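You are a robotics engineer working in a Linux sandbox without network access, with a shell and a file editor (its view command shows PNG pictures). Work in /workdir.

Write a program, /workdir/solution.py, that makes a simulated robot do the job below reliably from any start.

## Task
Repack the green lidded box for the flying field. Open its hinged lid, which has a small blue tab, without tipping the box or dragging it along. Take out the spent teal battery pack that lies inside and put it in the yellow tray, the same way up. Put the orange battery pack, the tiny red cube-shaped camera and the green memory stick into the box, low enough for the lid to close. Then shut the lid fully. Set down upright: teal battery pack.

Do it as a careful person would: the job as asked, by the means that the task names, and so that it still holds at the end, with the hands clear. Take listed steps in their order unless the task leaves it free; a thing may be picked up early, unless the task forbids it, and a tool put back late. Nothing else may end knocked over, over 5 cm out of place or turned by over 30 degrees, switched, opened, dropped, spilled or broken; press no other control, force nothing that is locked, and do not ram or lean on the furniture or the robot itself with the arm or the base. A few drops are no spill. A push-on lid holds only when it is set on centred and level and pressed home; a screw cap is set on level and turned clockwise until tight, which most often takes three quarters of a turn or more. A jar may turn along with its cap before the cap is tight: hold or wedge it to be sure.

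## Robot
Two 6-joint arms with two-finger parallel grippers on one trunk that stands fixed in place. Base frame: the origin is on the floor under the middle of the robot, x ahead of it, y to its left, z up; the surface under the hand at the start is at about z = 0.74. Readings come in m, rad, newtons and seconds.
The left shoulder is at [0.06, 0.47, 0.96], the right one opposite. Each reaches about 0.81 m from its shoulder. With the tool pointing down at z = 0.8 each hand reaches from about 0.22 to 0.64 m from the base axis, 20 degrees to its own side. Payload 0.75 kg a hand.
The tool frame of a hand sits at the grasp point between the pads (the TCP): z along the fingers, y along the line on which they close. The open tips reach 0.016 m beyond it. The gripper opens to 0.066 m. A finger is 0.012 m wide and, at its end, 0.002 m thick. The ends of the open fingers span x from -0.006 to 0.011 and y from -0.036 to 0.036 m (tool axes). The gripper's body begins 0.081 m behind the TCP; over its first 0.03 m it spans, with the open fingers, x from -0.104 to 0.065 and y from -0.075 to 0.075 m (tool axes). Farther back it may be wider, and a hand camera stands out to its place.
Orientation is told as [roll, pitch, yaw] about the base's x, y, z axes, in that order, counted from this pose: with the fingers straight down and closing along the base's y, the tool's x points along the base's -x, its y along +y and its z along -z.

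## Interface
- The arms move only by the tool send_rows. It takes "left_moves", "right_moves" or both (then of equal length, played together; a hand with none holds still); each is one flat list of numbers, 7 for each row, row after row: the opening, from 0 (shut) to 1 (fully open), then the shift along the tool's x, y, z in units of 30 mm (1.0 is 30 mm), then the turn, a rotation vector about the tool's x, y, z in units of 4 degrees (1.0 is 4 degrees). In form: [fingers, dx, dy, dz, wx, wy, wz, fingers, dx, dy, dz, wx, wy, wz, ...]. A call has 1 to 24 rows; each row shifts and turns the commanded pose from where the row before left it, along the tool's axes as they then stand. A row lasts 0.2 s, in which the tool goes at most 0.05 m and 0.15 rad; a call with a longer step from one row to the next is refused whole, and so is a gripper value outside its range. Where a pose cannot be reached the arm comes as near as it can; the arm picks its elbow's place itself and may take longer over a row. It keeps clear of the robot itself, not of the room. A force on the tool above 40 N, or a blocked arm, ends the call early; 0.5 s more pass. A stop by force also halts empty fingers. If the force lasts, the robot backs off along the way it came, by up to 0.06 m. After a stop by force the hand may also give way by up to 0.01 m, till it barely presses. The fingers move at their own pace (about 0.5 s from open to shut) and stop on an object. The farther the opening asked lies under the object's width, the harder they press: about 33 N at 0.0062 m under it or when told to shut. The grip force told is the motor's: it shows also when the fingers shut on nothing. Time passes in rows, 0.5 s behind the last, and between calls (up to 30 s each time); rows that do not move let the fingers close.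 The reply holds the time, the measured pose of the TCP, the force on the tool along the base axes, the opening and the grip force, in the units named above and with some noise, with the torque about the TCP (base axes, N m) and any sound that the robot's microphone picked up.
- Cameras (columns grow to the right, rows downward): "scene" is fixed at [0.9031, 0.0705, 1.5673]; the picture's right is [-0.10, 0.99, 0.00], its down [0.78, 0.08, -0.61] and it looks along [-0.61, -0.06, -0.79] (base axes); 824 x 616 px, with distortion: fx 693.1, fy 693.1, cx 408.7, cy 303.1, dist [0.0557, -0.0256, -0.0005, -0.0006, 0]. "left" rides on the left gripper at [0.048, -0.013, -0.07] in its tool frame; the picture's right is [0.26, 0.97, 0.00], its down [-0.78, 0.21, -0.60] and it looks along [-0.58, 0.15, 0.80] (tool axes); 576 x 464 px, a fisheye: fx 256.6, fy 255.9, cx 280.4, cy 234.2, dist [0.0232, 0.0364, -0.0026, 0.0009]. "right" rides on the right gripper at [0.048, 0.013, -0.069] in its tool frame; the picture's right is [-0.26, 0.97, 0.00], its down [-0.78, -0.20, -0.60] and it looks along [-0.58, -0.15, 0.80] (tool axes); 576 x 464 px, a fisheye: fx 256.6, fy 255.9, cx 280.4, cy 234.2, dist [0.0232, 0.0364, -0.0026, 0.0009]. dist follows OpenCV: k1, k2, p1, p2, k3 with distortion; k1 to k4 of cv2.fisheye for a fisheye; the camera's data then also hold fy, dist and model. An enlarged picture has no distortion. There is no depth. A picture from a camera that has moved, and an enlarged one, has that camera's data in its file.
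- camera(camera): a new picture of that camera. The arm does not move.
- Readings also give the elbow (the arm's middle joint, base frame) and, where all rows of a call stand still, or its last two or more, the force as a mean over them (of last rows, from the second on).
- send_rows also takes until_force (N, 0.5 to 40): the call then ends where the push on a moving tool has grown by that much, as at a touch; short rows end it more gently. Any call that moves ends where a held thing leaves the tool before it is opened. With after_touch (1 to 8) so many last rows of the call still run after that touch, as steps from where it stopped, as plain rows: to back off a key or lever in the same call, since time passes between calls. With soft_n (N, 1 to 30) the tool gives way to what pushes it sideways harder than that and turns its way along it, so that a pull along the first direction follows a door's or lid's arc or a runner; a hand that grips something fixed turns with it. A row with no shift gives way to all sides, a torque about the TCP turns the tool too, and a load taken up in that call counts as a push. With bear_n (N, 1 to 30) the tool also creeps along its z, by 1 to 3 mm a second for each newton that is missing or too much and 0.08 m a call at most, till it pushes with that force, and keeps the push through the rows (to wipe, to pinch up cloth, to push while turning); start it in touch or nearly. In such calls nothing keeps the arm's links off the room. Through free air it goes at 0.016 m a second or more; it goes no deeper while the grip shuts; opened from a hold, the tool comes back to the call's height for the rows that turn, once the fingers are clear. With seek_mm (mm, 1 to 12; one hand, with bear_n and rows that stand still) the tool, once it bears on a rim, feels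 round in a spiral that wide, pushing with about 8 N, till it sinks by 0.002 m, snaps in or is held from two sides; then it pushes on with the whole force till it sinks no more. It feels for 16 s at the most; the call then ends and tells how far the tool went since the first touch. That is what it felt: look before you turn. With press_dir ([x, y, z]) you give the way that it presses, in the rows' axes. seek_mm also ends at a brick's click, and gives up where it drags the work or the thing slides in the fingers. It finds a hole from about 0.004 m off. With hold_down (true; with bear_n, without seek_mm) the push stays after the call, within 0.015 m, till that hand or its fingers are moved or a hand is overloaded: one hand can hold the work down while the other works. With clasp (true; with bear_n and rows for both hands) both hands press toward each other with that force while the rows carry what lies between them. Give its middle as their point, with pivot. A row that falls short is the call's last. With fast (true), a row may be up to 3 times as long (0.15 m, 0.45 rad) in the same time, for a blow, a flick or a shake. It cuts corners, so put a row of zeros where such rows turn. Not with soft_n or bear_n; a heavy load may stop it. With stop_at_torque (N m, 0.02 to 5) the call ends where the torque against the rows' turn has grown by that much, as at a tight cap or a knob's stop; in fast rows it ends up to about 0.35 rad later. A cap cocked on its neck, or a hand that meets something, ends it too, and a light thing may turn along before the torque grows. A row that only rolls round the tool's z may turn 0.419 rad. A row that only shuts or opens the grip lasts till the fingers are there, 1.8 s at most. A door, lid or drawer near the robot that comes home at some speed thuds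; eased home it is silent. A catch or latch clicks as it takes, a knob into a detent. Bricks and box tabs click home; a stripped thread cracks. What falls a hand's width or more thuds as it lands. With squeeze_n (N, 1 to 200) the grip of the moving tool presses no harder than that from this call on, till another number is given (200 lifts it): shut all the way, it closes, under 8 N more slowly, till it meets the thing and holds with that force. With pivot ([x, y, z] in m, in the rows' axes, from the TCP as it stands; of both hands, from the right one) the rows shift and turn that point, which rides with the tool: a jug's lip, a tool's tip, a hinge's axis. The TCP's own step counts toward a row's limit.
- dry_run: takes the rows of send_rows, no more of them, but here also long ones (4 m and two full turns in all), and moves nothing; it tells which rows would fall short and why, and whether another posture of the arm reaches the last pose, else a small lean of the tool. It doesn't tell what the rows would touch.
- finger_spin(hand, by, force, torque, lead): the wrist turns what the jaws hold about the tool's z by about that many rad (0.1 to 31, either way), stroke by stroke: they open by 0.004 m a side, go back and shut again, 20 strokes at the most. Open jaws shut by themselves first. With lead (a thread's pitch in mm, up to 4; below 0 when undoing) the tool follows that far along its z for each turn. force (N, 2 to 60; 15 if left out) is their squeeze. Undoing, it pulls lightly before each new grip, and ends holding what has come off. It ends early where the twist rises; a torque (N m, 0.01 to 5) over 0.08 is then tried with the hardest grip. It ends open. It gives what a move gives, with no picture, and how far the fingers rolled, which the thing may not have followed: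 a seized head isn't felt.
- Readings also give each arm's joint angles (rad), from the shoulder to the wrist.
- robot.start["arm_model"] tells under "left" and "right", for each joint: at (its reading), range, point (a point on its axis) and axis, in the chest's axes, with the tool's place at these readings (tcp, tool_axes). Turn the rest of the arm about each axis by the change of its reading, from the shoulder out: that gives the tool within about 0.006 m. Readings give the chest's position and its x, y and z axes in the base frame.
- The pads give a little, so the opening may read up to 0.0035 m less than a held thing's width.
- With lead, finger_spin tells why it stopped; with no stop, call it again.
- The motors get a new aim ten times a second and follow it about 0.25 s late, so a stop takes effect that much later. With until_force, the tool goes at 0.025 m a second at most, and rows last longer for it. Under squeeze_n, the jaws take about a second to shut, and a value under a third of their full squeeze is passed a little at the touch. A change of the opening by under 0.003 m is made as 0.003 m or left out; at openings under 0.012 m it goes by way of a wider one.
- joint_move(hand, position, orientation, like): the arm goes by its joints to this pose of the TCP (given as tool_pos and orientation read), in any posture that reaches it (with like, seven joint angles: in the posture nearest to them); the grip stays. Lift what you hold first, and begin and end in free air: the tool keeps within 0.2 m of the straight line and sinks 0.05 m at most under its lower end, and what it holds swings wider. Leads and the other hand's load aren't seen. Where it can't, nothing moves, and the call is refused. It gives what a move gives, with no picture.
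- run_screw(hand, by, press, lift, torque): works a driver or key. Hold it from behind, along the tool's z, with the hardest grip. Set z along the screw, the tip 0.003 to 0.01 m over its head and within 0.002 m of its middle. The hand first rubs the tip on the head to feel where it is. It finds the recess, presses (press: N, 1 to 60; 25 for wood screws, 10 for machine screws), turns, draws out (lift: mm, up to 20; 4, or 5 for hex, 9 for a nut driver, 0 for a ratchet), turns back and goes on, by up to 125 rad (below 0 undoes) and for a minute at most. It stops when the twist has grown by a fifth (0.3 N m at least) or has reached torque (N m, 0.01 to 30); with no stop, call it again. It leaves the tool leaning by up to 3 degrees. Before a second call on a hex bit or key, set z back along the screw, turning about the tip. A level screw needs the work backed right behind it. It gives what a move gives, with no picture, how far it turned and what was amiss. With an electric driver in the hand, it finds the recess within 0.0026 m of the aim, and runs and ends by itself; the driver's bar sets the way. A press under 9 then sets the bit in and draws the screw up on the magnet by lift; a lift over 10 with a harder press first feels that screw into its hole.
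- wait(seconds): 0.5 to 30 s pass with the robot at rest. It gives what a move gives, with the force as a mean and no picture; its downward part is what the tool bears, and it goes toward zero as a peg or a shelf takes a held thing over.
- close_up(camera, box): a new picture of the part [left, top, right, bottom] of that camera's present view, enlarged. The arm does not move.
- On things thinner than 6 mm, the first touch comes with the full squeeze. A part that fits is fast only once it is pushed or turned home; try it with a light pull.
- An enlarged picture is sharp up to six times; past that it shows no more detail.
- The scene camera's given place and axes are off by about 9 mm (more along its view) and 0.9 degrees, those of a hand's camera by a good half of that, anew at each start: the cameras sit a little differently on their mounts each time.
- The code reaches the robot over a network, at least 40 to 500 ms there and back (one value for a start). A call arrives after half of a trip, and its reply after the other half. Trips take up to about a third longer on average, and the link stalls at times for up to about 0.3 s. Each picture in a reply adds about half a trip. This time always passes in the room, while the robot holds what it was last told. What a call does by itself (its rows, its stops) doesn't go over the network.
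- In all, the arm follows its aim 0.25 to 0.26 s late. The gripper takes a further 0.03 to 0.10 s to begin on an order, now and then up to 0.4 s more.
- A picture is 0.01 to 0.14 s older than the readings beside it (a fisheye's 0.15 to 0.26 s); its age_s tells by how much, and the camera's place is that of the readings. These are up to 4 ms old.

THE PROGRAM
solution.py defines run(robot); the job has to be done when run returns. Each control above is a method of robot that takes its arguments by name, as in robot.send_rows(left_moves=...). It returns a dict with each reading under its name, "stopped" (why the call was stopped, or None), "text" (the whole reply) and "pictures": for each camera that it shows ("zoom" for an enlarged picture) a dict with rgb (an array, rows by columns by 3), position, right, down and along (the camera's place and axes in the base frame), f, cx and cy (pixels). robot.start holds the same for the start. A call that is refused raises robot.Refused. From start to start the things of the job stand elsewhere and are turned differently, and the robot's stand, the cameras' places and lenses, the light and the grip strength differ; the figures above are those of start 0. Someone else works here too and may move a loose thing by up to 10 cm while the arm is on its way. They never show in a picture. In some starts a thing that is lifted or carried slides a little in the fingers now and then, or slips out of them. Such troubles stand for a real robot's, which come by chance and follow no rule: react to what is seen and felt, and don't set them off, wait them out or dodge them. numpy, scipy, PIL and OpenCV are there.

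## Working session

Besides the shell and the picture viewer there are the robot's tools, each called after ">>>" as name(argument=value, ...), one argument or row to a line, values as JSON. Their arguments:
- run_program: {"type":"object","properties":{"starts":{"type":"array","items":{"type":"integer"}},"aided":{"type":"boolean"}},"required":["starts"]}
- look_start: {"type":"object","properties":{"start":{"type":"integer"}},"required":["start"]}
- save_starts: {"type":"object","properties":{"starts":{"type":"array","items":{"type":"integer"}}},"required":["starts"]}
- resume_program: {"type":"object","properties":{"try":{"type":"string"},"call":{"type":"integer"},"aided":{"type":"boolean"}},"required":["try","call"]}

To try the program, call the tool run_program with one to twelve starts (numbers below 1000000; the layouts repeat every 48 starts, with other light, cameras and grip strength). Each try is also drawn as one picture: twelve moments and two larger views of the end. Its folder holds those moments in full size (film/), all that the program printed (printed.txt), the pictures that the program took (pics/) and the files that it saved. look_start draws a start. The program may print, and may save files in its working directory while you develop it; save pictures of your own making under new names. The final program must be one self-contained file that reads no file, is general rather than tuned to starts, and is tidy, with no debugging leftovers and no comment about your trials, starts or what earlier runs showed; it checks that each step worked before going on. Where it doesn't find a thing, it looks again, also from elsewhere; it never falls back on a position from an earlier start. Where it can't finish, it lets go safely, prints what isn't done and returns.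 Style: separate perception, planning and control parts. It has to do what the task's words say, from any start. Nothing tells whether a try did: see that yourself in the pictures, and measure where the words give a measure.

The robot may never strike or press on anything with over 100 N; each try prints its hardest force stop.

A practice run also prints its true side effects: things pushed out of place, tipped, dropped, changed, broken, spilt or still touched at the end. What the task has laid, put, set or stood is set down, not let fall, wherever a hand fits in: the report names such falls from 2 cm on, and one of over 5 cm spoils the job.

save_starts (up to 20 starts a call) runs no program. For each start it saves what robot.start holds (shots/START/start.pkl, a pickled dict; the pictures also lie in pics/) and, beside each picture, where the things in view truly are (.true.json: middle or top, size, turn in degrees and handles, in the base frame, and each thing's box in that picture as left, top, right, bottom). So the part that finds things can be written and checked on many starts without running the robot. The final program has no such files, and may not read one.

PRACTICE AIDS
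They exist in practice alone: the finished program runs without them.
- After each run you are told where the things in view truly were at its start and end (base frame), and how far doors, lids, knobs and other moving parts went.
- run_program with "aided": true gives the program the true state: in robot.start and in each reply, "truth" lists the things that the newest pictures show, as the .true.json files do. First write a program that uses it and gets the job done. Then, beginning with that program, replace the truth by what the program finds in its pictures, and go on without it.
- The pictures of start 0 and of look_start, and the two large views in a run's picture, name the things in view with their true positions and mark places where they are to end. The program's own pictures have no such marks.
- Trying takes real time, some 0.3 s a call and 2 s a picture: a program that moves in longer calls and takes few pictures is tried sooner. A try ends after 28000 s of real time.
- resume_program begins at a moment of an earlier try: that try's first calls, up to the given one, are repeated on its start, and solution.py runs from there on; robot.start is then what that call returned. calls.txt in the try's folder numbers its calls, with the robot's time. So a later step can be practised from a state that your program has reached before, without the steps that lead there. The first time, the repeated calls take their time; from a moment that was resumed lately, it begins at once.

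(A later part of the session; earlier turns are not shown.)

```bash
cd /workdir; sed -n 330,700p src/b_perception.py
```

```text
    def floor_under(self, picture, pixel, height):
        """Where a thing of this height that shows at this pixel stands, and what it stands in."""
        spot = picture.on_level(pixel, TABLE_Z + 0.8 * height)[0]
        if "box" in self and self["box"].pose[3] > 0.5 and self["box"].covers(spot):
            return spot, TABLE_Z + BOX_FLOOR, ["green"]
        if "tray" in self and self["tray"].covers(spot):
            return spot, TABLE_Z + TRAY_FLOOR, ["yellow"]
        return spot, TABLE_Z, []

    def observe(self, data, model=None, q=None, width=None, held=None):
        """Learn from a picture of the scene camera, or of the camera on this arm. Returns the Picture;
        its `found` names the things that it showed. `held` is the grasp of a thing in a hand."""
        picture = Picture(data)
        view = View(self, picture, model, q)
        if model:
            load = [Part(held.corners)] if held and held.model is model else []
            if not load:
                self.find_fingers(view, width)
            hand = in_hand(finger_parts(width, whole=True) + load)
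            picture.usable &= ~picture.in_frame(*model.pose(q)).silhouette(hand, 4)
        taken = np.zeros(picture.value.shape, bool)
        picture.found = []
        for name in SHAPES:
            if held and held.name == name:
                continue
            if self.find(name, view, ~taken):
                picture.found.append(name)
                self.turn_by_mark(name, picture)
            elif name in NEW_THINGS and "box" in self and self.glimpse(name, picture):
                picture.found.append(name)
            if name == "box" and name in picture.found:
                self.judge_seam(picture)
            if name == "box" and name in self:
                tab = Shape("teal", (0, 0, 0), [Part(block(TAB - HINGE - 0.018, TAB - HINGE + 0.018), hinged=True)])
                taken = picture.masks["green"] & picture.silhouette(self[name], 3)
                taken |= picture.masks["teal"] & picture.silhouette(Placed(tab, self[name].pose))
        if not held:
            self.clutter.add(picture, [self[name] for name in self.floors])
        return picture

    def glimpse(self, name, picture):
        """Whether a thing that cannot be made out whole shows in the open box: the green stick does by its plug."""
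        box, floor = self["box"], TABLE_Z + BOX_FLOOR
        if box.pose[3] < rad(80) or self.floors.get(name, floor) != floor:
            return False
        colour, area = ("metal", PLUG_AREA) if name == "stick" else (SHAPES[name].colour, SHAPES[name].size[1] ** 2)
        _, labels, stats, middles = cv2.connectedComponentsWithStats((picture.masks[colour] & picture.usable).astype(np.uint8))
        for label in 1 + np.argsort(-stats[1:, cv2.CC_STAT_AREA])[:12]:
            spot, mouth = (picture.on_level(middles[label], floor + z)[0] for z in (SHAPES[name].size[2] / 2, BOX_HEIGHT))
            size = stats[label, cv2.CC_STAT_AREA] * (np.linalg.norm(spot - picture.eye) / picture.focal[0]) ** 2
            if box.covers(spot) and box.covers(mouth) and 0.3 < size / area < 6:
                near, far = (cv2.dilate((labels == label).astype(np.uint8), disc(radius)) > 0 for radius in (2, 6))
                if name != "stick" or picture.masks["green"][far & ~near].mean() > 0.7:
                    if name not in self or np.linalg.norm(self[name].origin - spot) > 0.045:
                        self.expect(name, [*spot[:2], box.pose[2], 0.0], floor)
                    return True
        return False

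    def judge_seam(self, picture):
        """From close in front, a lid that is off its catch shows a dark gap, and a shut one does not."""
        box = self["box"]
        eye = box.local(picture.eye)
        if box.pose[3] > LID_DOWN or eye[1] > -0.14 or np.linalg.norm(eye) > 0.35:
            return
        x, z = np.meshgrid(np.r_[-0.1:-0.03:0.002, 0.03:0.1:0.002], np.arange(0.05, 0.09, 0.0005))
        wall = box.point(np.stack([x, np.full_like(x, -BOX_HALF[1]), z], -1))
        values = picture.sample(picture.value, picture.pixels(wall)).reshape(x.shape)
        values = values[:, np.all(values > 0, 0)]
        if values.shape[1] > 20:
            gap = 0.0005 * np.median((values < 0.7 * np.median(values[:16], 0)).sum(0))
            self.latched = bool(gap < 0.004)
            self.set_lid(0.0 if self.latched else LID_RESTING, 0.002)
            picture.found.append("seam")

    def below_seam(self, data, model, q, tip):
        """How far below the seam this point of the tool touches the front wall, by the lid's lighter top."""
        picture = View(self, Picture(data), model, q).picture
        position, tool = model.pose(q)
        x, z = np.meshgrid(np.arange(-0.006, 0.0061, 0.001), np.arange(-0.004, 0.03, 0.00025))
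        wall = position + tool @ tip + np.stack([x, 0 * x, z], -1) @ self["box"].axes.T
        pixels = picture.pixels(wall).reshape(*x.shape, 2).astype(np.float32)
        profile = np.median(cv2.remap(picture.value, pixels[..., 0], pixels[..., 1], cv2.INTER_LINEAR), 1)
        dark = profile <= (profile.min() + np.median(profile[-24:])) / 2
        return z[dark, 0].max() - LID_EDGE

    def find_fingers(self, view, width):
        """The fingertips in the picture show how the camera sits on the hand."""
        picture, slot = view.picture.in_frame(*view.model.pose(view.q)), self.slots[view.model]
        rim = picture.rim(picture.value < 0.42, ["table", "green", "yellow"], most=20000)
        fingers = in_hand(finger_parts(width))
        mount = np.eye(len(self.mean))[slot][ArmModel.CAMERA]
        spread = mount @ self.spread @ mount.T
        outline = fingers.outline_points(picture.eye, 0.001)
        outline = outline[outline[:, 2] > -0.004]
        across, along = np.arange(-8, 9) * 0.0015, np.arange(-6, 7) * 0.003
        shifts = np.column_stack(grid(across, across, along)) @ picture.axes.T
        strains = np.einsum("ij,jk,ik->i", shifts, np.linalg.inv(spread[:3, :3]), shifts)
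        gaps = picture.gaps(rim, outline - shifts[:, None])
        shift = shifts[np.argmin(np.minimum(gaps, 6).mean(1) + 0.02 * strains)]
        rays = picture.rays(rim)
        rays = rays[(rays @ unit(outline - picture.eye - shift).T).max(1) > np.cos(0.025)]
        if len(rays) > 60:
            fit = Fit(fingers, picture.eye, rays, 1 / picture.focal[0], spread, [1e-4, 1e-4, 1e-3, 1e-3], shift)
            seen = (outline - picture.eye - fit.camera[:3]) @ turn(fit.camera[3:]) + picture.eye
            fit.filled = np.mean(picture.gaps(rim, seen) < 2.5)
            if fit.agreement > 0.8 and fit.filled > 0.85 and fit.strain < 30:
                self.absorb(fit, mount, spread)
                self.fingers_seen.add(view.model)
                view.update()

    def find(self, name, view, free):
        """Look for a thing among the patches of its colour, and take in the best sighting."""
        shape, picture = SHAPES[name], view.picture
        sightings = []
        for patch, middle in picture.patches(picture.masks[shape.colour] & free, shape):
            spot, floor, holder = self.floor_under(picture, middle, shape.size[2])
            if name in ("box", "tray"):
                floor, holder = TABLE_Z, []
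            rim = picture.rim(patch, ["table"] + ["dark"] * shape.capped + holder, shape.convex)
            if len(rim) < 12 or shape.colour in holder:
                continue
            for guess, pose_spread in self.guesses(name, spot, floor, picture):
                fit = Fit(guess, picture.eye, picture.rays(rim), 1 / picture.focal[0], view.spread, pose_spread)
                view.judge(fit, hull(patch) if shape.convex else patch, free | bool(holder))
                if fit.score > 0 and (fit.marked or pose_spread[3] < LID_KNOWN):
                    sightings.append(fit)
                    if fit.score > 0.85:
                        break
        sightings.sort(key=lambda fit: -fit.score - 0.15 * (fit.marked and name == "box"))
        return (any(self.take_in(name, fit, view) for fit in sightings[:4] if fit.score > sightings[0].score - 0.35) or
                any(self.take_in(name, fit, view, anew=True) for fit in sightings if self.convinces(name, fit)))

    def convinces(self, name, fit):
        """Whether a sighting can stand by itself. To overrule what is known, it has to show most of the thing."""
        if name in self and (fit.whole < 0.7 or np.linalg.norm(fit.placed.origin - self[name].origin) > 0.16):
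            return False
        return fit.score > 0.7 and fit.filled > 0.55

    def turn_by_mark(self, name, picture):
        """Of the poses that give the same outline, take the one in which the thing's mark lies right."""
        shape, placed = SHAPES[name], self[name]
        if shape.mark and placed.pose[3] < 0.2:
            colour, points = shape.mark
            turns = np.arange(0, 2 * np.pi, shape.symmetry)
            shares = [picture.shows(colour, placed.point(points @ rot_z(angle).T)) for angle in turns]
            if max(shares) > sorted(shares)[-2] + 0.3:
                self.mean[self.slots[name]][2] += turns[np.argmax(shares)]

    def guesses(self, name, spot, floor, picture):
        """Poses to start a fit from: the last known one, then turned ones at the spot where the colour shows."""
        shape, yaw, lids = SHAPES[name], 0.0, [(0.0, 1e-3)]
        if name in self:
            x, y, yaw, lid = self[name].pose
            lids = [(lid, self.lid_spread(name))]
            if name == "box":
                lids += [(angle, 0.06) for angle in self.tab_angles(picture) if abs(angle - lid) > 0.1]
            if np.hypot(x - spot[0], y - spot[1]) < 0.06 + shape.size[0] / 2:
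                for angle, spread in lids:
                    yield Placed(shape, [x, y, yaw, angle], floor), [0.03, 0.03, 0.3, spread]
        for turned in np.arange(0, shape.symmetry, np.pi / 4):
            yield Placed(shape, [*spot[:2], yaw + turned, lids[0][0]], floor), [0.03, 0.03, 0.5, lids[0][1]]

    def lid_spread(self, name="box"):
        return np.sqrt(np.diag(self.spread)[self.slots[name]][3])

    def tab_angles(self, picture):
        """The angles of the lid at which the picture shows something like its tab."""
        box, angles = self["box"], rad(np.arange(0, 121))
        arc = box.hinge + rot_x(-angles) @ (TAB - HINGE) @ box.axes.T - picture.eye
        _, _, stats, middles = cv2.connectedComponentsWithStats((picture.masks["teal"] & picture.usable).astype(np.uint8))
        for area, middle in zip(stats[1:, cv2.CC_STAT_AREA], middles[1:]):
            misses = np.linalg.norm(np.cross(arc, picture.rays(middle)[0]), axis=1)
            size = area * (np.linalg.norm(arc[misses.argmin()]) / picture.focal[0]) ** 2
            if misses.min() < 0.018 and 3e-5 < size < 6e-4:
                yield angles[misses.argmin()]

    def absorb(self, fit, slopes, spread):
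        """Hand what a fit found out about the camera on to all that the camera's place depends on."""
        gain = self.spread @ slopes.T @ np.linalg.inv(spread)
        self.mean += gain @ fit.camera
        self.spread -= gain @ (spread - fit.spread[:6, :6]) @ gain.T
        return gain

    def take_in(self, name, fit, view, anew=False):
        """Merge a sighting with what was known of the thing, if they agree. With `anew` it counts in any case:
        then the thing has been moved, or was not known."""
        new, old = self.slots["sighting"], self.slots[name]
        if not anew and name not in self:
            return False
        before = self.mean.copy(), self.spread.copy()
        gain = self.absorb(fit, view.slopes, view.spread)
        view.update(fit.camera)
        self.mean[new], self.spread[:, new] = fit.placed.pose, gain @ fit.spread[:6, 6:]
        self.spread[new] = self.spread[:, new].T
        self.spread[new, new] = fit.spread[6:, 6:]
        accepted = anew or self.merge(new, old, SHAPES[name])
        if accepted:
            self.mean[old], self.spread[old] = self.mean[new], self.spread[new]
            self.spread[:, old] = self.spread[:, new]
            self.floors[name] = fit.placed.floor
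        else:
            self.mean[:], self.spread = before
        view.update()
        return accepted

    def merge(self, new, old, shape):
        """Tell the filter that two poses are one, unless they lie too far apart for that."""
        slopes = np.eye(len(self.mean))[new][:3] - np.eye(len(self.mean))[old][:3]
        gap = slopes @ self.mean
        gap[2] = wrap(gap[2], shape.symmetry)
        self.mean[new][2] = self.mean[old][2] + gap[2]
        slack = shape.slack * np.array([1, 1, 2 / shape.size[0]])
        gap_spread = slopes @ self.spread @ slopes.T + np.diag(slack ** 2)
        if gap @ np.linalg.solve(gap_spread, gap) > 20:
            return False
        gain = self.spread @ slopes.T @ np.linalg.inv(gap_spread)
        self.mean -= gain @ gap
        self.spread -= gain @ gap_spread @ gain.T
        return True


class View:
    """Keeps a picture's camera where the filter believes it to be, and tells how sure that is."""

    def __init__(self, world, picture, model, q):
        self.world, self.picture, self.model, self.q = world, picture, model, q
        self.told = picture.eye, picture.axes
        world.reset(world.SHAKE, 0.0, world.SHAKE_SPREAD * (1.0 if model else 0.2))
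        self.update()

    def place(self):
        """The camera's position and axes by the filter's present mean."""
        (eye, axes), mean = self.told, self.world.mean
        if self.model:
            (told, told_tool), (position, tool) = self.model.kin.pose(self.q), self.model.pose(self.q)
            mount = self.model.errors[ArmModel.CAMERA]
            eye = position + tool @ ((eye - told) @ told_tool + mount[:3])
            axes = tool @ turn(mount[3:]) @ told_tool.T @ axes
        error = mean[World.SHAKE] + (0.0 if self.model else mean[World.SCENE])
        return eye + error[:3], turn(error[3:]) @ axes

    def update(self, fitted=None):
        """Follow a change of the mean. What it lacks of a fitted correction is put down to this picture alone."""
        world, picture = self.world, self.picture
        if fitted is not None:
            eye, axes = self.place()
            world.mean[World.SHAKE] += np.r_[picture.eye + fitted[:3] - eye,
                                             turn_vector(turn(fitted[3:]) @ picture.axes @ axes.T)]
        picture.eye, picture.axes = self.place()
        self.slopes = np.zeros((6, len(world.mean)))
        self.slopes[:, World.SHAKE] = np.eye(6)
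        for index in range(len(world.mean))[world.slots[self.model] if self.model else World.SCENE]:
            world.mean[index] += 1e-5
            eye, axes = self.place()
            world.mean[index] -= 1e-5
            self.slopes[:, index] = np.r_[eye - picture.eye, turn_vector(axes @ picture.axes.T)] / 1e-5
        self.spread = self.slopes @ world.spread @ self.slopes.T

    def judge(self, fit, patch, free):
        """Tell of a fit how well it explains a patch of colour (score, 0 to 1), how much of it the patch fills,
        how much of it lies in the free part of the picture, and whether the thing's mark shows where it should."""
        picture, placed = copy.copy(self.picture), fit.placed
        picture.eye, picture.axes = picture.eye + fit.camera[:3], turn(fit.camera[3:]) @ picture.axes
        inside, grown = picture.silhouette(placed) & picture.usable, picture.silhouette(placed, 2)
        core = cv2.erode(inside.astype(np.uint8), disc(2)) > 0
        spilt = (patch & ~grown).sum() / patch.sum()
        bare = (core & picture.masks["table"] & ~patch).sum() / max(core.sum(), 1)
        fit.filled = (inside & (cv2.dilate(patch.astype(np.uint8), disc(1)) > 0)).sum() / max(inside.sum(), 1)
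        fit.score = fit.agreement * (1 - spilt) * (1 - 0.5 * bare) * min(1.0, 0.6 + 0.6 * fit.filled)
        if fit.agreement < 0.6 or spilt > 0.25 or fit.filled < 0.25 or bare > 0.3 or fit.strain > 30:
            fit.score = 0.0
        corners = np.vstack([corners for corners, _ in placed.outlines(picture.eye)])
        fit.whole = picture.sample(free, picture.pixels(corners)).mean()
        if placed.shape.mark:
            colour, points = placed.shape.mark
            fit.marked = picture.shows(colour, placed.lid_point(points)) > 0.3


def envelope(placed):
    """A thing with a margin round it that takes in its marks and caps."""
    half = placed.shape.size / 2 + [0.004, 0.004, 0]
    parts = [Part(block(-half * [1, 1, 0], half * [1, 1, 2]))]
    parts += [Part(block(part.low - [0.004, 0.014, 0.004], part.high + 0.005), hinged=True)
              for part in placed.shape.parts if part.hinged]
    return Placed(Shape(placed.shape.colour, placed.shape.size, parts), placed.pose, placed.floor)


class Clutter:
    """Map of how high anything that is no part of the job may stand on the table, and of where the table is bare."""

    LOW, HIGH, CELL = np.array([0.1, -0.55]), np.array([0.85, 0.55]), 0.005
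    LEVELS = np.arange(0.0, 0.121, 0.01)
    BERTH = -5 * np.maximum(np.hypot(*np.mgrid[-9:10, -9:10]) * CELL - 0.02, 0)

    def __init__(self):
        lines = [np.arange(low + self.CELL / 2, high, self.CELL) for low, high in zip(self.LOW, self.HIGH)]
        self.feet = np.stack(np.meshgrid(*lines, [TABLE_Z], indexing="ij"), -1)[:, :, 0]
        self.bounds = []
        self.heights = np.zeros(self.feet.shape[:2])
        self.table, self.bare, self.shaded = np.zeros((3, *self.heights.shape), bool)

    @classmethod
    def spans(cls, spot):
        return bool(np.all((spot[:2] > cls.LOW) & (spot[:2] < cls.HIGH)))

    def height_at(self, points):
        cells = np.clip((points[..., :2] - self.LOW) / self.CELL, 0, np.array(self.heights.shape) - 1).astype(int)
        return self.heights[cells[..., 0], cells[..., 1]]

    def outline_table(self, bare):
        """The scene camera shows the table's near and right edges; beyond its view the table goes on."""
        labels, count = ndimage.label(bare)
        if count:
            near, right = np.argwhere(labels == 1 + np.bincount(labels.ravel())[1:].argmax()).min(0) + 2
            self.table[near:, right:] = True

    def add(self, picture, known):
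        """Whatever stands on a cell shows, from its foot to its top, within the sharp edges of the picture."""
        _, labels, stats, _ = cv2.connectedComponentsWithStats((picture.value < 0.37).astype(np.uint8))
        blind = (labels > 0) & (stats[labels, cv2.CC_STAT_AREA] > 6000)
        blind = (cv2.dilate((blind | ~picture.usable).astype(np.uint8), disc(5)) > 0)
        for placed in known:
            blind |= picture.silhouette(envelope(placed), 5)
        smooth = cv2.GaussianBlur(picture.value, (0, 0), 1.0)
        edges = (np.hypot(*np.gradient(smooth)) > 0.022 * (smooth + 0.3)) & ~blind
        edges = cv2.morphologyEx(edges.astype(np.uint8), cv2.MORPH_CLOSE, disc(2))
        stuff = np.zeros(edges.shape, np.uint8)
        for contour in cv2.findContours(edges, cv2.RETR_EXTERNAL, cv2.CHAIN_APPROX_SIMPLE)[0]:
            if cv2.contourArea(contour) > 25:
                cv2.fillConvexPoly(stuff, cv2.convexHull(contour), 1)
        pixels = picture.pixels(self.feet).reshape(*self.heights.shape, 2)
        shown, covered = picture.sample(~blind, pixels), picture.sample(stuff > 0, pixels)
        bare = shown & ~covered & picture.sample(picture.masks["table"], pixels)
        if not picture.fisheye:
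            self.outline_table(bare)
        self.bare = (self.bare | bare) & self.table
        columns = self.feet[shown & covered][:, None] + self.LEVELS[:, None] * Z
        hidden = ~picture.sample(~blind & (stuff == 0), picture.pixels(columns)).reshape(-1, len(self.LEVELS))
        bound = np.where(shown, 0.0, np.inf)
        bound[shown & covered] = np.cumprod(hidden, 1).sum(1) * self.LEVELS[1]
        self.bounds.append(bound)
        for placed in known:
            reach = placed.shape.size[:2] / 2 + 0.5 * placed.shape.size[2]
            self.shaded |= np.all(abs(placed.local(self.feet)[..., :2]) < reach, -1)
        ranked = np.sort(self.bounds, 0)
        heights = np.take_along_axis(ranked, np.isfinite(ranked).sum(0)[None] // 2, 0)[0]
        heights = np.where(np.isfinite(heights) & self.table & ~self.shaded, heights, 0.0)
        tall = ndimage.minimum_filter(heights * (heights > 0.05), 2)
        self.heights = np.maximum(ndimage.maximum_filter(heights, 3), ndimage.grey_dilation(tall, structure=self.BERTH))
```

```bash
cd /workdir; cat src/c_planning.py
```

```text
# ----------------------------------------------------------------------------
# Planning
# ----------------------------------------------------------------------------

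OPEN_WIDTH = 0.066
TIP = np.array([0.004, 0.0, 0.016])
LID_AJAR, LID_HALF_OPEN, LID_OPEN = rad(1.3), rad(58), rad(105)


def filled(low, high, radius):
    """Balls (x, y, z, radius) that fill a block."""
    lines = [np.linspace(a + 0.75 * radius, b - 0.75 * radius, max(2, round((b - a) / (1.5 * radius))))
             for a, b in zip(low, high)]
    return np.column_stack(grid(*lines, [radius]))


HAND_BODY = np.vstack([filled([-0.024, -0.076, -0.112], [0.024, 0.076, -0.078], 0.013),
                       filled([0.024, -0.028, -0.09], [0.066, 0.028, -0.063], 0.013),
                       filled([-0.122, -0.03, -0.15], [-0.03, 0.03, -0.098], 0.018),
                       [[-0.005, 0.0, z, 0.045] for z in (-0.135, -0.17, -0.2)]])


def hand_balls(width):
    """The hand at this opening as balls in the tool frame."""
    back, across, side = grid([0.0, 0.005, 0.011, 0.018, 0.027, 0.037, 0.048, 0.062, 0.076], [0, 0.5, 1], [-1, 1])
    radius = np.minimum(0.001 + 0.16 * back, 0.011)
    low, high = -0.001 - 0.42 * back + radius, 0.009 + 0.28 * back - radius
    x = np.maximum(low, -0.018) * (1 - across) + np.minimum(high, 0.018) * across
    fingers = np.column_stack([x, side * (width / 2 + np.minimum(0.24 * back, 0.013)), TIP[2] - back, radius])
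    return np.vstack([fingers, HAND_BODY])


def arm_balls(model, path, local):
    """Centres of the balls of the hand (`local`) and the arm for each joint vector of a path, and their radii."""
    elbow, wrist, tcp, tool = model.links(np.reshape(path, (-1, 6)))
    hand = tcp[:, None] + local[:, :3] @ np.swapaxes(tool, 1, 2)
    fore, upper = np.linspace(elbow, wrist, 6, axis=1), np.linspace(elbow, model.kin.shoulder, 6, axis=1)[:, 1:3]
    return np.concatenate([hand, fore, upper], 1), np.r_[local[:, 3], [0.045] * 8]


class Block:
    """An obstacle between two corners in a frame of its own; with `wall`, an open container."""

    def __init__(self, origin, axes, low, high, wall=None):
        self.middle, self.axes, self.wall = origin + axes @ np.add(low, high) / 2, axes, wall
        self.half = np.subtract(high, low) / 2
        self.extent = abs(axes) @ self.half

    def distance(self, points):
        beyond = abs((points - self.middle) @ self.axes) - self.half
        side = np.maximum(beyond[:, 0], beyond[:, 1])
        np.maximum(beyond, 0, out=beyond)
        if self.wall:
            beyond[:, 0] += np.maximum(-side - self.wall, 0)
        return np.sqrt(np.einsum("ij,ij->i", beyond, beyond))


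class Obstacles:
    """What an arm must keep clear of: the table, the robot's stand, the things, clutter and the other arm."""

    NEAR = 0.04
    WHOLE_HAND = np.array([[0, 0, -0.02, 0.05], [0, 0, -0.09, 0.085], [-0.07, 0, -0.125, 0.07]])

    def __init__(self, things, clutter, postures):
        self.things, self.clutter, self.postures = things, clutter, postures
        self.blocks = [Block(np.zeros(3), np.eye(3), [-0.2, -0.6, 0.7], [0.182, 0.6, 0.835]),
                       Block(np.zeros(3), np.eye(3), [-0.12, -0.04, 0.8], [-0.02, 0.04, 1.8])]
        for name, thing in things.items():
            x, y, z = thing.shape.size * [0.5, 0.5, 1]
            if name == "box":
                self.blocks += [Block(thing.hinge, thing.lid_axes, [-x, -0.161, 0], [x, 0.003, 0.004]),
                                Block(thing.hinge, thing.lid_axes, [-0.015, -0.172, -0.001], [0.015, -0.16, 0.005])]
                z = BOX_HEIGHT
            hollow = name == "tray" or name == "box" and thing.pose[3] > 0.5
            self.blocks.append(Block(thing.origin, thing.axes, [-x, -y, 0], [x, y, z], 0.004 if hollow else None))
        self.arms = {model: arm_balls(model, q, self.WHOLE_HAND) for model, q in postures.items()}

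    def changed(self, **things):
        """The same with these things elsewhere, or (None) left out."""
        things = {name: thing for name, thing in {**self.things, **things}.items() if thing is not None}
        return Obstacles(things, self.clutter, self.postures)

    def with_lid(self, angle):
        box = self.things["box"]
        return self.changed(box=Placed(box.shape, [*box.pose[:3], angle]))

    def clearance(self, model, path, balls, sink=0.0):
        """For each joint vector the least gap to an obstacle (up to NEAR), and the least height over clutter.
        The table counts as lower by `sink`."""
        centres, radii = arm_balls(model, path, balls)
        above = centres[..., 2] - radii - TABLE_Z
        gap = np.minimum((above + sink).min(1), self.NEAR)
        low, high = centres.min(0) - radii[:, None] - self.NEAR, centres.max(0) + radii[:, None] + self.NEAR
        for block in self.blocks:
            near = np.all((low < block.middle + block.extent) & (high > block.middle - block.extent), 1)
            if near.any():
                distance = block.distance(centres[:, near].reshape(-1, 3)).reshape(len(centres), -1)
                gap = np.minimum(gap, (distance - radii[near]).min(1))
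        for other, ((spots,), sizes) in self.arms.items():
            for spot, size in zip(spots, sizes + 0.02) if other is not model else ():
                near = np.all((low < spot + size) & (high > spot - size), 1)
                if near.any():
                    gap = np.minimum(gap, (np.linalg.norm(centres[:, near] - spot, axis=2) - radii[near]).min(1) - size)
        heights = self.clutter.height_at(centres)
        return gap, np.where(heights > 0, above - heights, 1.0).min(1)

    def cost(self, model, path, balls, least=0.001):
        """How awkward each joint vector is near the table: tight, over clutter, stretched or near a joint's limit.
        Infinite if it is out of reach or nearer than `least` to an obstacle."""
        path = np.reshape(path, (-1, 6))
        cost, usable = np.full(len(path), np.inf), np.flatnonzero(np.isfinite(path).all(1))
        if len(usable) > 30:
            usable = usable[self.clearance(model, path[usable], balls[::7], sink=0.016)[0] > least]
        if len(usable):
            q = path[usable]
            gap, over = self.clearance(model, q, balls, sink=0.016)
            span = np.linalg.norm(model.links(q)[1] - model.kin.shoulder, axis=1)
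            strains = [(0.013 - gap) / 0.005, np.minimum(0.005 - over, 0.05) / 0.007, (span - 0.525) / 0.022,
                       (0.45 - q[:, 4]) / 0.2, (abs(q[:, 5]) - 2.7) / 0.3, (abs(q[:, 3]) - 1.5) / 0.5]
            cost[usable] = np.where((gap > least) & (span < 0.601), (np.maximum(strains, 0) ** 2).sum(0), np.inf)
        return cost


def joint_line(begin, end, step=0.012):
    """Joint vectors from begin (left out) to end, with the hand moving about `step` from one to the next."""
    travel = abs(end - begin) @ [0.55, 0.55, 0.4, 0.2, 0.2, 0.1]
    return np.linspace(begin, end, int(travel / step / 1.5) + 2)[1:]


def route(obstacles, model, begin, end, balls):
    """Corners of a free joint path from begin to end, or None."""
    random = np.random.default_rng(0)
    ends = np.array([begin, end])
    end_gaps, end_overs = obstacles.clearance(model, ends, balls)
    positions, tools = model.pose(ends)

    def free(corners, margin, heed_clutter):
        path = np.vstack([joint_line(a, b) for a, b in zip([begin, *corners], corners)])
        gap, over = obstacles.clearance(model, path, balls)
        away = 0.25 * np.linalg.norm(model.pose(path)[0][:, None] - positions, axis=2)
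        return (np.all(gap > np.minimum(margin, (end_gaps - 0.003 + away).min(1))) and
                (not heed_clutter or np.all(over > np.minimum(0.01, (end_overs - 0.01 + away).min(1)))))

    def retreats(index):
        shifts = [height * Z + back * unit((model.kin.shoulder - positions[index]) * [1, 1, 0]) + along * tools[index, :, 2]
                  for height, back, along in zip(*grid([0.0, 0.05, 0.12, 0.2], [0.0, 0.06, 0.15], [0.0, -0.05]))]
        found = model.solve(positions[index] + np.array(shifts), tools[index])
        return [q for q in found if np.all(abs(q - ends[index]) < 1.2)] or [ends[index]]

    firsts, lasts = retreats(0), retreats(1)
    options = [[end]] + [[first, last, end] for first in firsts for last in lasts]
    for _ in range(120):
        first, last = firsts[random.integers(len(firsts))], lasts[random.integers(len(lasts))]
        middle = first + random.uniform(0, 1, 6) * (last - first) + random.normal(0, 0.25, 6) * [1, 1, 1, 0, 1, 0]
        if np.all((middle > model.kin.low + 0.1) & (middle < model.kin.high - 0.1)) and middle[4] > 0.3:
            options.append([first, middle, last, end])
    options.sort(key=lambda corners: np.linalg.norm(np.diff([begin, *corners], axis=0) * [3, 3, 2, 1, 1, 0.5], axis=1).sum())
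    for margin, heed_clutter in ((0.025, True), (0.012, True), (0.012, False)):
        for corners in options[:1] + options[1:40:3] + options[40::5]:
            if free(corners, margin, heed_clutter):
                return corners
    return None


def rest_joints(model):
    """A posture off to the arm's own side, out of the way of the other arm and the scene camera."""
    return np.array([-0.25 * np.sign(model.kin.shoulder[1]), -0.2, 1.75, 0.0, 1.5, 0.0])


def viewpoints(obstacles, model, target, distance, near):
    """Postures from which the hand's camera sees a point from about this distance, those like `near` first."""
    heading, tilt, spin = grid(rad(np.arange(0, 360, 30)), rad([0, 15, 30, 45]), rad(np.arange(0, 360, 45)))
    tools = rot_z(heading) @ rot_y(tilt) @ rot_z(spin) @ DOWN
    sight = tools @ unit([-0.15, 0.0, 1.0])
    q = model.solve(target - distance * sight - tools @ [0.048, 0.0, -0.07], tools)
    cost = obstacles.cost(model, q, hand_balls(OPEN_WIDTH), least=0.03) + (tilt / rad(35)) ** 2
    cost += np.nan_to_num(((q - near) ** 2).sum(1))
    return [q[i] for i in np.argsort(cost) if np.isfinite(cost[i])]


def way_out(obstacles, model, q, height, loads):
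    """The best straight path up and away from q, and its cost, for a hand that is each of `loads` (balls) on it."""
    position, tool = model.pose(q)
    best = None, np.inf
    for direction, price in ((unit(Z - tool[:, 2]), 0.0), (Z, 0.1), (-tool[:, 2], 0.2), (unit(0.5 * Z - tool[:, 2] + 0.4 * unit(model.kin.shoulder - position)), 0.5)):
        path = model.line(q, position + direction * height / direction[2], step=0.012) if price < best[1] else None
        if path is not None:
            cost = price + max(obstacles.cost(model, [q, *path], balls).max() for balls in loads)
            best = min(best, (np.vstack([q, path]), cost), key=lambda option: option[1])
    return best


class Grip:
    """How a thing may be taken. Styles: height of the fingertips, play of the open jaws, price. The hand may
    lean across the thing or be skewed (degrees), and lie off its middle; it may be set down with a tilt."""

    def __init__(self, styles, leans, skews, offsets, tilts):
        self.styles, self.offsets = np.array(styles), offsets
        self.leans, self.skews, self.tilts = (sorted({*angles, *np.negative(angles)}) for angles in (leans, skews, tilts))


GRIPS = {
    "teal pack": Grip([(0.018, 0.022, 0), (0.026, 0.014, 1.5)], [0, 8], [0, 12, 24, 36], [0, -0.015, 0.015], [0]),
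    "orange pack": Grip([(0.013, 0.022, 0), (0.016, 0.012, 1), (0.025, 0.01, 3)],
                        [0, 6, 12], [0, 12, 24], [0, -0.015, 0.015], [0, 10]),
    "camera": Grip([(0.003, 0.018, 0), (0.006, 0.01, 1.2)], [0, 8, 16, 24], [0, 12], [0], [0, 12, 24]),
    "stick": Grip([(0.0012, 0.016, 0), (0.0012, 0.009, 1.2)], [0, 6, 12], [0, 12, 24, 36], [0, -0.008, 0.008], [0, 10, 20]),
}


class Grasp:
    """A thing's place in the hand, and the path up from where the hand takes it."""

    def __init__(self, name, model, choice, opening, origin, axes):
        self.name, self.model, self.choice, self.opening = name, model, choice, opening
        self.origin, self.axes, self.width = origin, axes, SHAPES[name].size[1]
        x, y, z = SHAPES[name].size * [0.5, 0.5, 1]
        points = np.column_stack(grid(np.linspace(-x, x, 7), [-y, 0, y], [0, z / 2, z]))
        self.balls = np.vstack([hand_balls(self.width), np.c_[origin + points @ axes.T, np.zeros(len(points))]])
        self.corners = origin + block([-x, -y, 0], [x, y, z]) @ axes.T
        self.path, self.cost = None, np.inf

    def thing(self, q, floor):
        """The thing as it stands when the hand lets go of it at q."""
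        position, tool = self.model.pose(q)
        heading = tool @ self.axes[:, 0]
        pose = [*(position + tool @ self.origin)[:2], np.arctan2(heading[1], heading[0]), 0.0]
        return Placed(SHAPES[self.name], pose, floor)


def lift_height(floor):
    """Out of the box a thing has to rise over the rim; from the table a little less will do."""
    return BOX_HEIGHT + 0.02 if floor > TABLE_Z + TRAY_FLOOR else 0.06


def cheapest(obstacles, model, q, prices, balls, least, count=500):
    """Indices of the usable joint vectors among those of lowest price, with their whole cost, best first."""
    reached = np.flatnonzero(np.isfinite(q).all(1) & np.isfinite(prices))
    reached = reached[np.argsort(prices[reached])]
    indices, costs = np.zeros(0, int), np.zeros(0)
    for first in range(0, len(reached), count):
        batch = reached[first:first + count]
        if len(costs) > 40 and np.sort(costs)[40] < prices[batch[0]]:
            break
        cost = prices[batch] + obstacles.cost(model, q[batch], balls, least)
        indices, costs = np.r_[indices, batch[np.isfinite(cost)]], np.r_[costs, cost[np.isfinite(cost)]]
    return indices[np.argsort(costs)], np.sort(costs)


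def grasps(obstacles, name, model, like=None):
    """The best way for this arm to take a thing at each pitch of the hand, best first; with `like`,
    that grasp alone if it still fits."""
    thing, grip = obstacles.things[name], GRIPS[name]
    choices = np.array(grid([0, 180], np.arange(-50, 51, 10), grip.leans, grip.skews, grip.offsets,
                            range(len(grip.styles)))) if like is None else like.choice[:, None]
    flip, pitch, lean, skew, offset, style = choices
    tip_height, play, price = grip.styles[style.astype(int)].T
    price = price + (pitch / 40) ** 2 + (1.7 * lean / max(grip.leans)) ** 2 + (skew / 18) ** 2 + (offset / 0.016) ** 2
    axes = rot_z(thing.pose[2] + rad(skew))
    tools = axes @ rot_x(rad(lean)) @ rot_y(rad(pitch)) @ rot_z(rad(flip)) @ DOWN
    width = thing.shape.size[1] / np.cos(rad(skew)) + 0.012 * np.tan(rad(abs(skew)))
    opening = np.minimum(np.round((width + play) / 0.002) * 0.002, OPEN_WIDTH)
    height = tip_height + 0.005 * abs(tools[:, 2, 0]) + opening / 2 * abs(tools[:, 2, 1])
    middles = thing.point(offset[:, None] * X)
    positions = middles + height[:, None] * Z - tools @ TIP
    q = model.solve(positions, tools)
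    others, cost = obstacles.changed(**{name: None}), price.copy()
    for value in np.unique(opening):
        cost[opening == value] += others.cost(model, q[opening == value], hand_balls(value))
    found, tries = {}, {}
    for i in np.argsort(cost)[:np.isfinite(cost).sum()]:
        kind = flip[i], pitch[i]
        tries[kind] = tries.get(kind, 0) + 1
        if tries[kind] > 4 or kind in found and found[kind].cost < cost[i] + 1:
            continue
        origin = middles[i] - offset[i] * axes[i, :, 0] - positions[i]
        grasp = Grasp(name, model, choices[:, i], opening[i], origin @ tools[i], tools[i].T @ axes[i])
        grasp.path, rest = way_out(others, model, q[i], lift_height(thing.floor), [hand_balls(opening[i]), grasp.balls])
        grasp.cost = price[i] + rest
        if grasp.cost < (found[kind].cost if kind in found else np.inf):
            found[kind] = grasp
    return sorted(found.values(), key=lambda grasp: grasp.cost)


class Spots:
    """Places where a thing may be set down: points on one floor, yaws, and a price for each."""

    def __init__(self, points, yaws, prices, upright=False):
        self.points, self.yaws, self.prices, self.upright = points, yaws, prices, upright
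        self.floor = points[0, 2]


def spots_in_tray(tray):
    x, y, yaw = grid([0, -0.01, 0.01], [0, -0.01, 0.01], rad(np.arange(0, 360, 15)))
    points = tray.point(np.c_[x, y, 0 * x + TRAY_FLOOR])
    return Spots(points, tray.pose[2] + yaw, (x ** 2 + y ** 2) / 0.012 ** 2 + np.sin(yaw) ** 2, upright=True)


def spots_in_box(box, name, waiting, shoulders):
    """While other things are `waiting`, a spot costs by the share of the floor within easy reach that it takes up."""
    x, y = grid(np.linspace(-0.09, 0.09, 13), np.linspace(-0.054, 0.054, 7))
    points = box.point(np.c_[x, y, 0 * x + BOX_FLOOR])
    front = min(shoulders, key=lambda shoulder: box.local(shoulder)[1])
    ease = np.clip((0.69 - np.linalg.norm((points - front)[:, :2], axis=1)) / 0.08, 0.01, 1)
    taken = np.exp(-(np.linalg.norm(points[:, None] - points, axis=2) / (SHAPES[name].size[0] / 2 + 0.025)) ** 2)
    index, yaw = grid(range(len(points)), rad(np.arange(0, 360, 15)))
    price = 12 * min(waiting, 2) * (taken @ ease) / ease.sum()
    return Spots(points[index], box.pose[2] + yaw, price[index] - price.min() + 0.2 * np.sin(2 * yaw) ** 2)


def spots_on_table(obstacles, name, shoulder):
    """Bare places with room round them where a thing lies handy for the arm at this shoulder."""
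    clutter, size = obstacles.clutter, SHAPES[name].size
    bare = ndimage.binary_closing(clutter.bare & (clutter.heights == 0), iterations=2)
    points = clutter.feet[::3, ::3][ndimage.distance_transform_edt(bare)[::3, ::3] * clutter.CELL > size[1] / 2]
    room = points[:, 0] - 0.17
    for other, thing in obstacles.things.items():
        if other != name:
            beyond = np.maximum(abs(thing.local(points)[:, :2]) - thing.shape.size[:2] / 2, 0)
            room = np.minimum(room, np.linalg.norm(beyond, axis=1))
    reach = points - shoulder
    price = (np.maximum(np.hypot(reach[:, 0], reach[:, 1]) - 0.52, 0) / 0.04) ** 2
    price += (np.maximum(0.065 - room, 0) / 0.015) ** 2 + (points[:, 1] / 0.15) ** 2
    index, yaw = grid(np.argsort(price)[:70], rad(np.arange(0, 360, 15)))
    askew = np.sin(yaw - np.arctan2(reach[index, 1], reach[index, 0])) ** 2
    return Spots(points[index], yaw, price[index] + 2 * askew, upright=True)


def placings(obstacles, grasp, spots, count=1):
    """The best ways to set a held thing down, each as the path up from there and its cost."""
    model, others, size = grasp.model, obstacles.changed(**{grasp.name: None}), SHAPES[grasp.name].size
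    index, tilt = grid(range(len(spots.yaws)), rad([0] if spots.upright else GRIPS[grasp.name].tilts))
    tools = rot_z(spots.yaws[index]) @ rot_y(tilt) @ grasp.axes.T
    foot = SHAPES[grasp.name].parts[0].high[0] * abs(np.sin(tilt))
    q = model.solve(spots.points[index] + foot[:, None] * Z - tools @ grasp.origin, tools)
    loads = [grasp.balls, hand_balls(release_width(grasp))]
    price = spots.prices[index] + (foot / 0.004) ** 2 + ((q[:, 5] - grasp.path[0, 5]) / 4) ** 2
    indices, _ = cheapest(others, model, q, price, np.vstack([loads[0][len(loads[1]):], loads[1]]), 0.004)
    found, used = [], []
    for i in indices[:30 * count]:
        if all(np.linalg.norm(spots.points[index[i]] - point) > 0.02 for point in used) or count == 1:
            path, rest = way_out(others, model, q[i], lift_height(spots.floor), loads)
            if path is not None:
                found.append((path, price[i] + rest))
                used.append(spots.points[index[i]])
        if len(found) == count + 2:
            break
    return sorted(found, key=lambda placing: placing[1])[:count]


def release_width(grasp):
    return grasp.width + 0.011


class Transfer:
    """A grasp, and the spots to which it is to take a thing; `staged` if these are only on the way."""

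    def __init__(self, grasp, spots, cost, staged=False):
        self.grasp, self.spots, self.cost, self.staged = grasp, spots, cost, staged


def direct_transfer(obstacles, options, spots_for):
    """Of these grasps, the one that serves best to take a thing and set it on one of the spots."""
    best = Transfer(None, None, np.inf)
    for grasp in sorted(options, key=lambda grasp: grasp.cost):
        if grasp.cost + 1.5 > best.cost:
            break
        spots = spots_for(grasp.model)
        for _, cost in placings(obstacles, grasp, spots):
            if grasp.cost + cost < best.cost:
                best = Transfer(grasp, spots, grasp.cost + cost)
    return best


def staged_transfer(obstacles, later, options, models, spots_for):
    """The best move of a thing to a spot on the table from which, among the `later` obstacles, it can go on."""
    best = Transfer(None, None, np.inf)
    for second in sorted(models, key=lambda model: np.linalg.norm(spots_for(model).points - model.kin.shoulder, axis=1).mean()):
        if not options or best.grasp:
            break
        name = options[0].name
        first = direct_transfer(obstacles, options, lambda _: spots_on_table(obstacles, name, second.kin.shoulder))
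        for path, cost in placings(obstacles, first.grasp, first.spots, 3) if first.grasp else []:
            thing = first.grasp.thing(path[0], TABLE_Z)
            then = later.changed(**{name: thing})
            cost += first.grasp.cost + direct_transfer(then, grasps(then, name, second), spots_for).cost
            if cost < best.cost:
                spot = Spots(thing.origin[None], thing.pose[2:3], np.zeros(1), upright=True)
                best = Transfer(first.grasp, spot, cost, staged=True)
            if best.cost < first.cost + 6:
                break
    return best


def best_transfer(obstacles, name, models, spots_for):
    """The next move that brings a thing to one of the spots: at one go or, where that is awkward, by a stage."""
    options = [grasp for model in models for grasp in grasps(obstacles, name, model)]
    direct = direct_transfer(obstacles, options, spots_for)
    if direct.cost < 8 + min([grasp.cost for grasp in options], default=0):
        return direct
    staged = staged_transfer(obstacles, obstacles, options, models, spots_for)
    return staged if staged.cost + 4 < direct.cost else direct


def early_transfer(obstacles, name, models, spots_for):
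    """The move, if one is needed before the box is opened, of a thing that the open lid would shield."""
    later = obstacles.with_lid(LID_OPEN)
    shielded = min([grasp.cost for model in models for grasp in grasps(later, name, model)], default=np.inf)
    options = [grasp for model in models for grasp in grasps(obstacles, name, model)] if shielded > 6 else []
    return staged_transfer(obstacles, later, [grasp for grasp in options if grasp.cost < shielded - 3], models, spots_for)


class Brace:
    """A hand set against a long wall of the box: the tool's point that touches, and its pose in the box's frame."""

    def __init__(self, model, opening, tip, point, tool, price):
        self.model, self.opening, self.price = model, opening, price
        self.tip, self.point, self.tool = np.array(tip), np.array(point), tool
        self.inward, self.end = -np.sign(point[1]) * Y, np.sign(point[0])

    def joints(self, box, gap=0.0, rise=0.0):
        """The joints with the hand off the wall, or higher."""
        tool = box.axes @ self.tool
        return self.model.solve(box.point(self.point - gap * self.inward + rise * Z) - tool @ self.tip, tool)

    def approach(self, box):
        return np.array([self.joints(box, gap, rise) for gap, rise in ((0.06, 0.06), (0.018, 0.0), (0.003, 0.0))])


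PRY_OPENING, PRY_ROLL = 0.046, rad(19)


def catch_braces(obstacles, models):
    """The hands' places for undoing the catch, and their cost. The front hand has one fingertip just under the
    seam of the lid and the other lower, under the tab; the rear hand pushes against it."""
    box, others = obstacles.things["box"], obstacles.changed(box=None)
    front, rear = sorted(models, key=lambda model: box.local(model.kin.shoulder)[1])
    end = np.sign(box.local(front.kin.shoulder)[0])
    fronts, rears = [], []
    for tilt in (40, 44, 48, 52, 56):
        tool = rot_z(end * rad(3)) @ rot_x(rad(tilt)) @ rot_z(rad(-90)) @ DOWN @ rot_z(-end * PRY_ROLL)
        fronts.append(Brace(front, PRY_OPENING, [0.009, end * (PRY_OPENING / 2 + 0.001), 0.016],
                            [end * (PRY_OPENING + 0.006), -BOX_HALF[1], 0.064], tool, ((tilt - 48) / 8) ** 2))
    for tilt, flip, yaw in zip(*grid([30, 36, 42, 50, 58, 66], [0, 180], [0, 15, 30, 45])):
        tool = rot_z(-end * rad(yaw)) @ rot_x(rad(-tilt)) @ rot_z(rad(flip - 90)) @ DOWN
        rears.append(Brace(rear, 0.0, [0.009 if flip else -0.001, 0.0, 0.016], [end * 0.052, BOX_HALF[1], 0.062], tool,
                           ((tilt - 44) / 12) ** 2 + (yaw / 30) ** 2 + flip / 360))

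    def cost(brace):
        path = [*brace.approach(box), brace.joints(box, -0.004)]
        return brace.price + others.cost(brace.model, path, hand_balls(brace.opening)).max()

    front, rear = min(fronts, key=cost), min(rears, key=cost)
    return front, rear, cost(front) + cost(rear)


class Stroke:
    """A path on which shut fingertips lead the lid: its first and last poses are clear of the lid."""

    def __init__(self, model, path, cost):
        self.model, self.path, self.cost = model, path, cost


def lid_stroke(obstacles, models, angles, tracks, facing, spread):
    """The best stroke through these angles of the lid. Each track gives the fingertips' place at each angle, in
    the coordinates of the shut box, and a price. The fingers point within `spread` of `facing` (same axes)."""
    box = obstacles.things["box"]
    lids = [Placed(box.shape, [*box.pose[:3], angle]) for angle in angles]
    scenes = [obstacles.with_lid(max(angle, 0.0)) for angle in angles]
    heading, tilt, spin = grid(rad(np.arange(0, 360, 15)), rad([8, 20, 32, 44, 52, 60, 70, 80, 90]), rad([0, 90, 180, 270]))
    tools = rot_z(heading) @ rot_y(tilt) @ rot_z(spin) @ DOWN
    balls = hand_balls(0.0)
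    balls = balls[balls[:, 2] < -0.015]

    def clear_of(lid, point, axes):
        away = unit(-axes[..., 2] - 0.3 * np.sign(facing[2]) * lid.lid_axes[:, 2])
        return lid.lid_point(point) + 0.035 * away - axes @ TIP

    def ends(model, point, index):
        askew = np.arccos(np.clip(tools[:, :, 2] @ lids[index].lid_axes @ unit(facing), -1, 1))
        q = model.solve(lids[index].lid_point(point) - tools @ TIP, tools)
        price = np.where(askew < spread, 2 * (askew / spread) ** 2, np.inf)
        chosen, cost = (values[:80] for values in cheapest(scenes[index], model, q, price, balls, 0.004, count=150))
        off = model.solve(clear_of(lids[index], point, tools[chosen]), tools[chosen])
        return tools[chosen], q[chosen], cost + scenes[index].cost(model, off, balls)

    def stroke(model, track, first, last):
        axes = turn(np.linspace(0, 1, len(angles))[:, None] * turn_vector(last @ first.T)) @ first
        positions = np.array([lid.lid_point(point) for lid, point in zip(lids, track)]) - axes @ TIP
        path = model.through(np.vstack([clear_of(lids[0], track[0], first), positions, clear_of(lids[-1], track[-1], last)]),
                             np.array([first, *axes, last]))
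        if path is None:
            return Stroke(model, None, np.inf)
        return Stroke(model, path, max(scene.cost(model, q, balls)[0] for scene, q in zip(scenes, path[1:])))

    options = []
    for model in models:
        for track, price in tracks:
            (firsts, q0, cost0), (lasts, q1, cost1) = ends(model, track[0], 0), ends(model, track[-1], -1)
            swing = np.arccos(np.clip((np.einsum("aij,bij->ab", firsts, lasts) - 1) / 2, -1, 1))
            cost = price + cost0[:, None] + cost1 + 2 * swing ** 2 + 0.2 * ((q0[:, None] - q1) ** 2).sum(2)
            for a, b in zip(*np.unravel_index(np.argsort(cost, None)[:8], cost.shape)):
                options.append((cost[a, b], model, track, firsts[a], lasts[b]))
    best = Stroke(None, None, np.inf)
    for cost, *option in sorted(options, key=lambda option: option[0])[:40]:
        if cost + 0.5 < best.cost:
            found = stroke(*option)
            found.cost += cost
            best = min(best, found, key=lambda stroke: stroke.cost)
    return best


def lifting_stroke(obstacles, models):
    """From under the tab to half open."""
    box = obstacles.things["box"]
    models = [min(models, key=lambda model: box.local(model.kin.shoulder)[1])]
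    angles = np.linspace(box.pose[3] - rad(10), LID_HALF_OPEN, 18)
    radius = np.interp(angles, rad([3, 35]), [0.167, 0.148])
    tracks = [(HINGE + np.c_[0 * radius, -radius, 0 * radius - 0.004], 0.0)]
    return lid_stroke(obstacles, models, angles, tracks, [0, 1, 0.3], rad(68))


def pushing_stroke(obstacles, models, target):
    """From the lid's present angle to the target, on its inner face to open it or on its outer face to shut it."""
    box = obstacles.things["box"]
    way = np.sign(target - box.pose[3])
    angles = np.linspace(box.pose[3], target, int(abs(target - box.pose[3]) / rad(5)) + 2)
    end = np.sign(box.local(models[0].kin.shoulder)[0])
    tracks = [(np.tile(HINGE + [end * along, -radius, 0.0015 - 0.004 * way], (len(angles), 1)),
               (along / 0.09) ** 2 + (0.148 - radius) / 0.01)
              for along, radius in zip(*grid([0.0, 0.05, 0.1], [0.148, 0.12] if target else [0.148]))]
    return lid_stroke(obstacles, models, angles, tracks, way * Z, rad(68 if target else 55))
```

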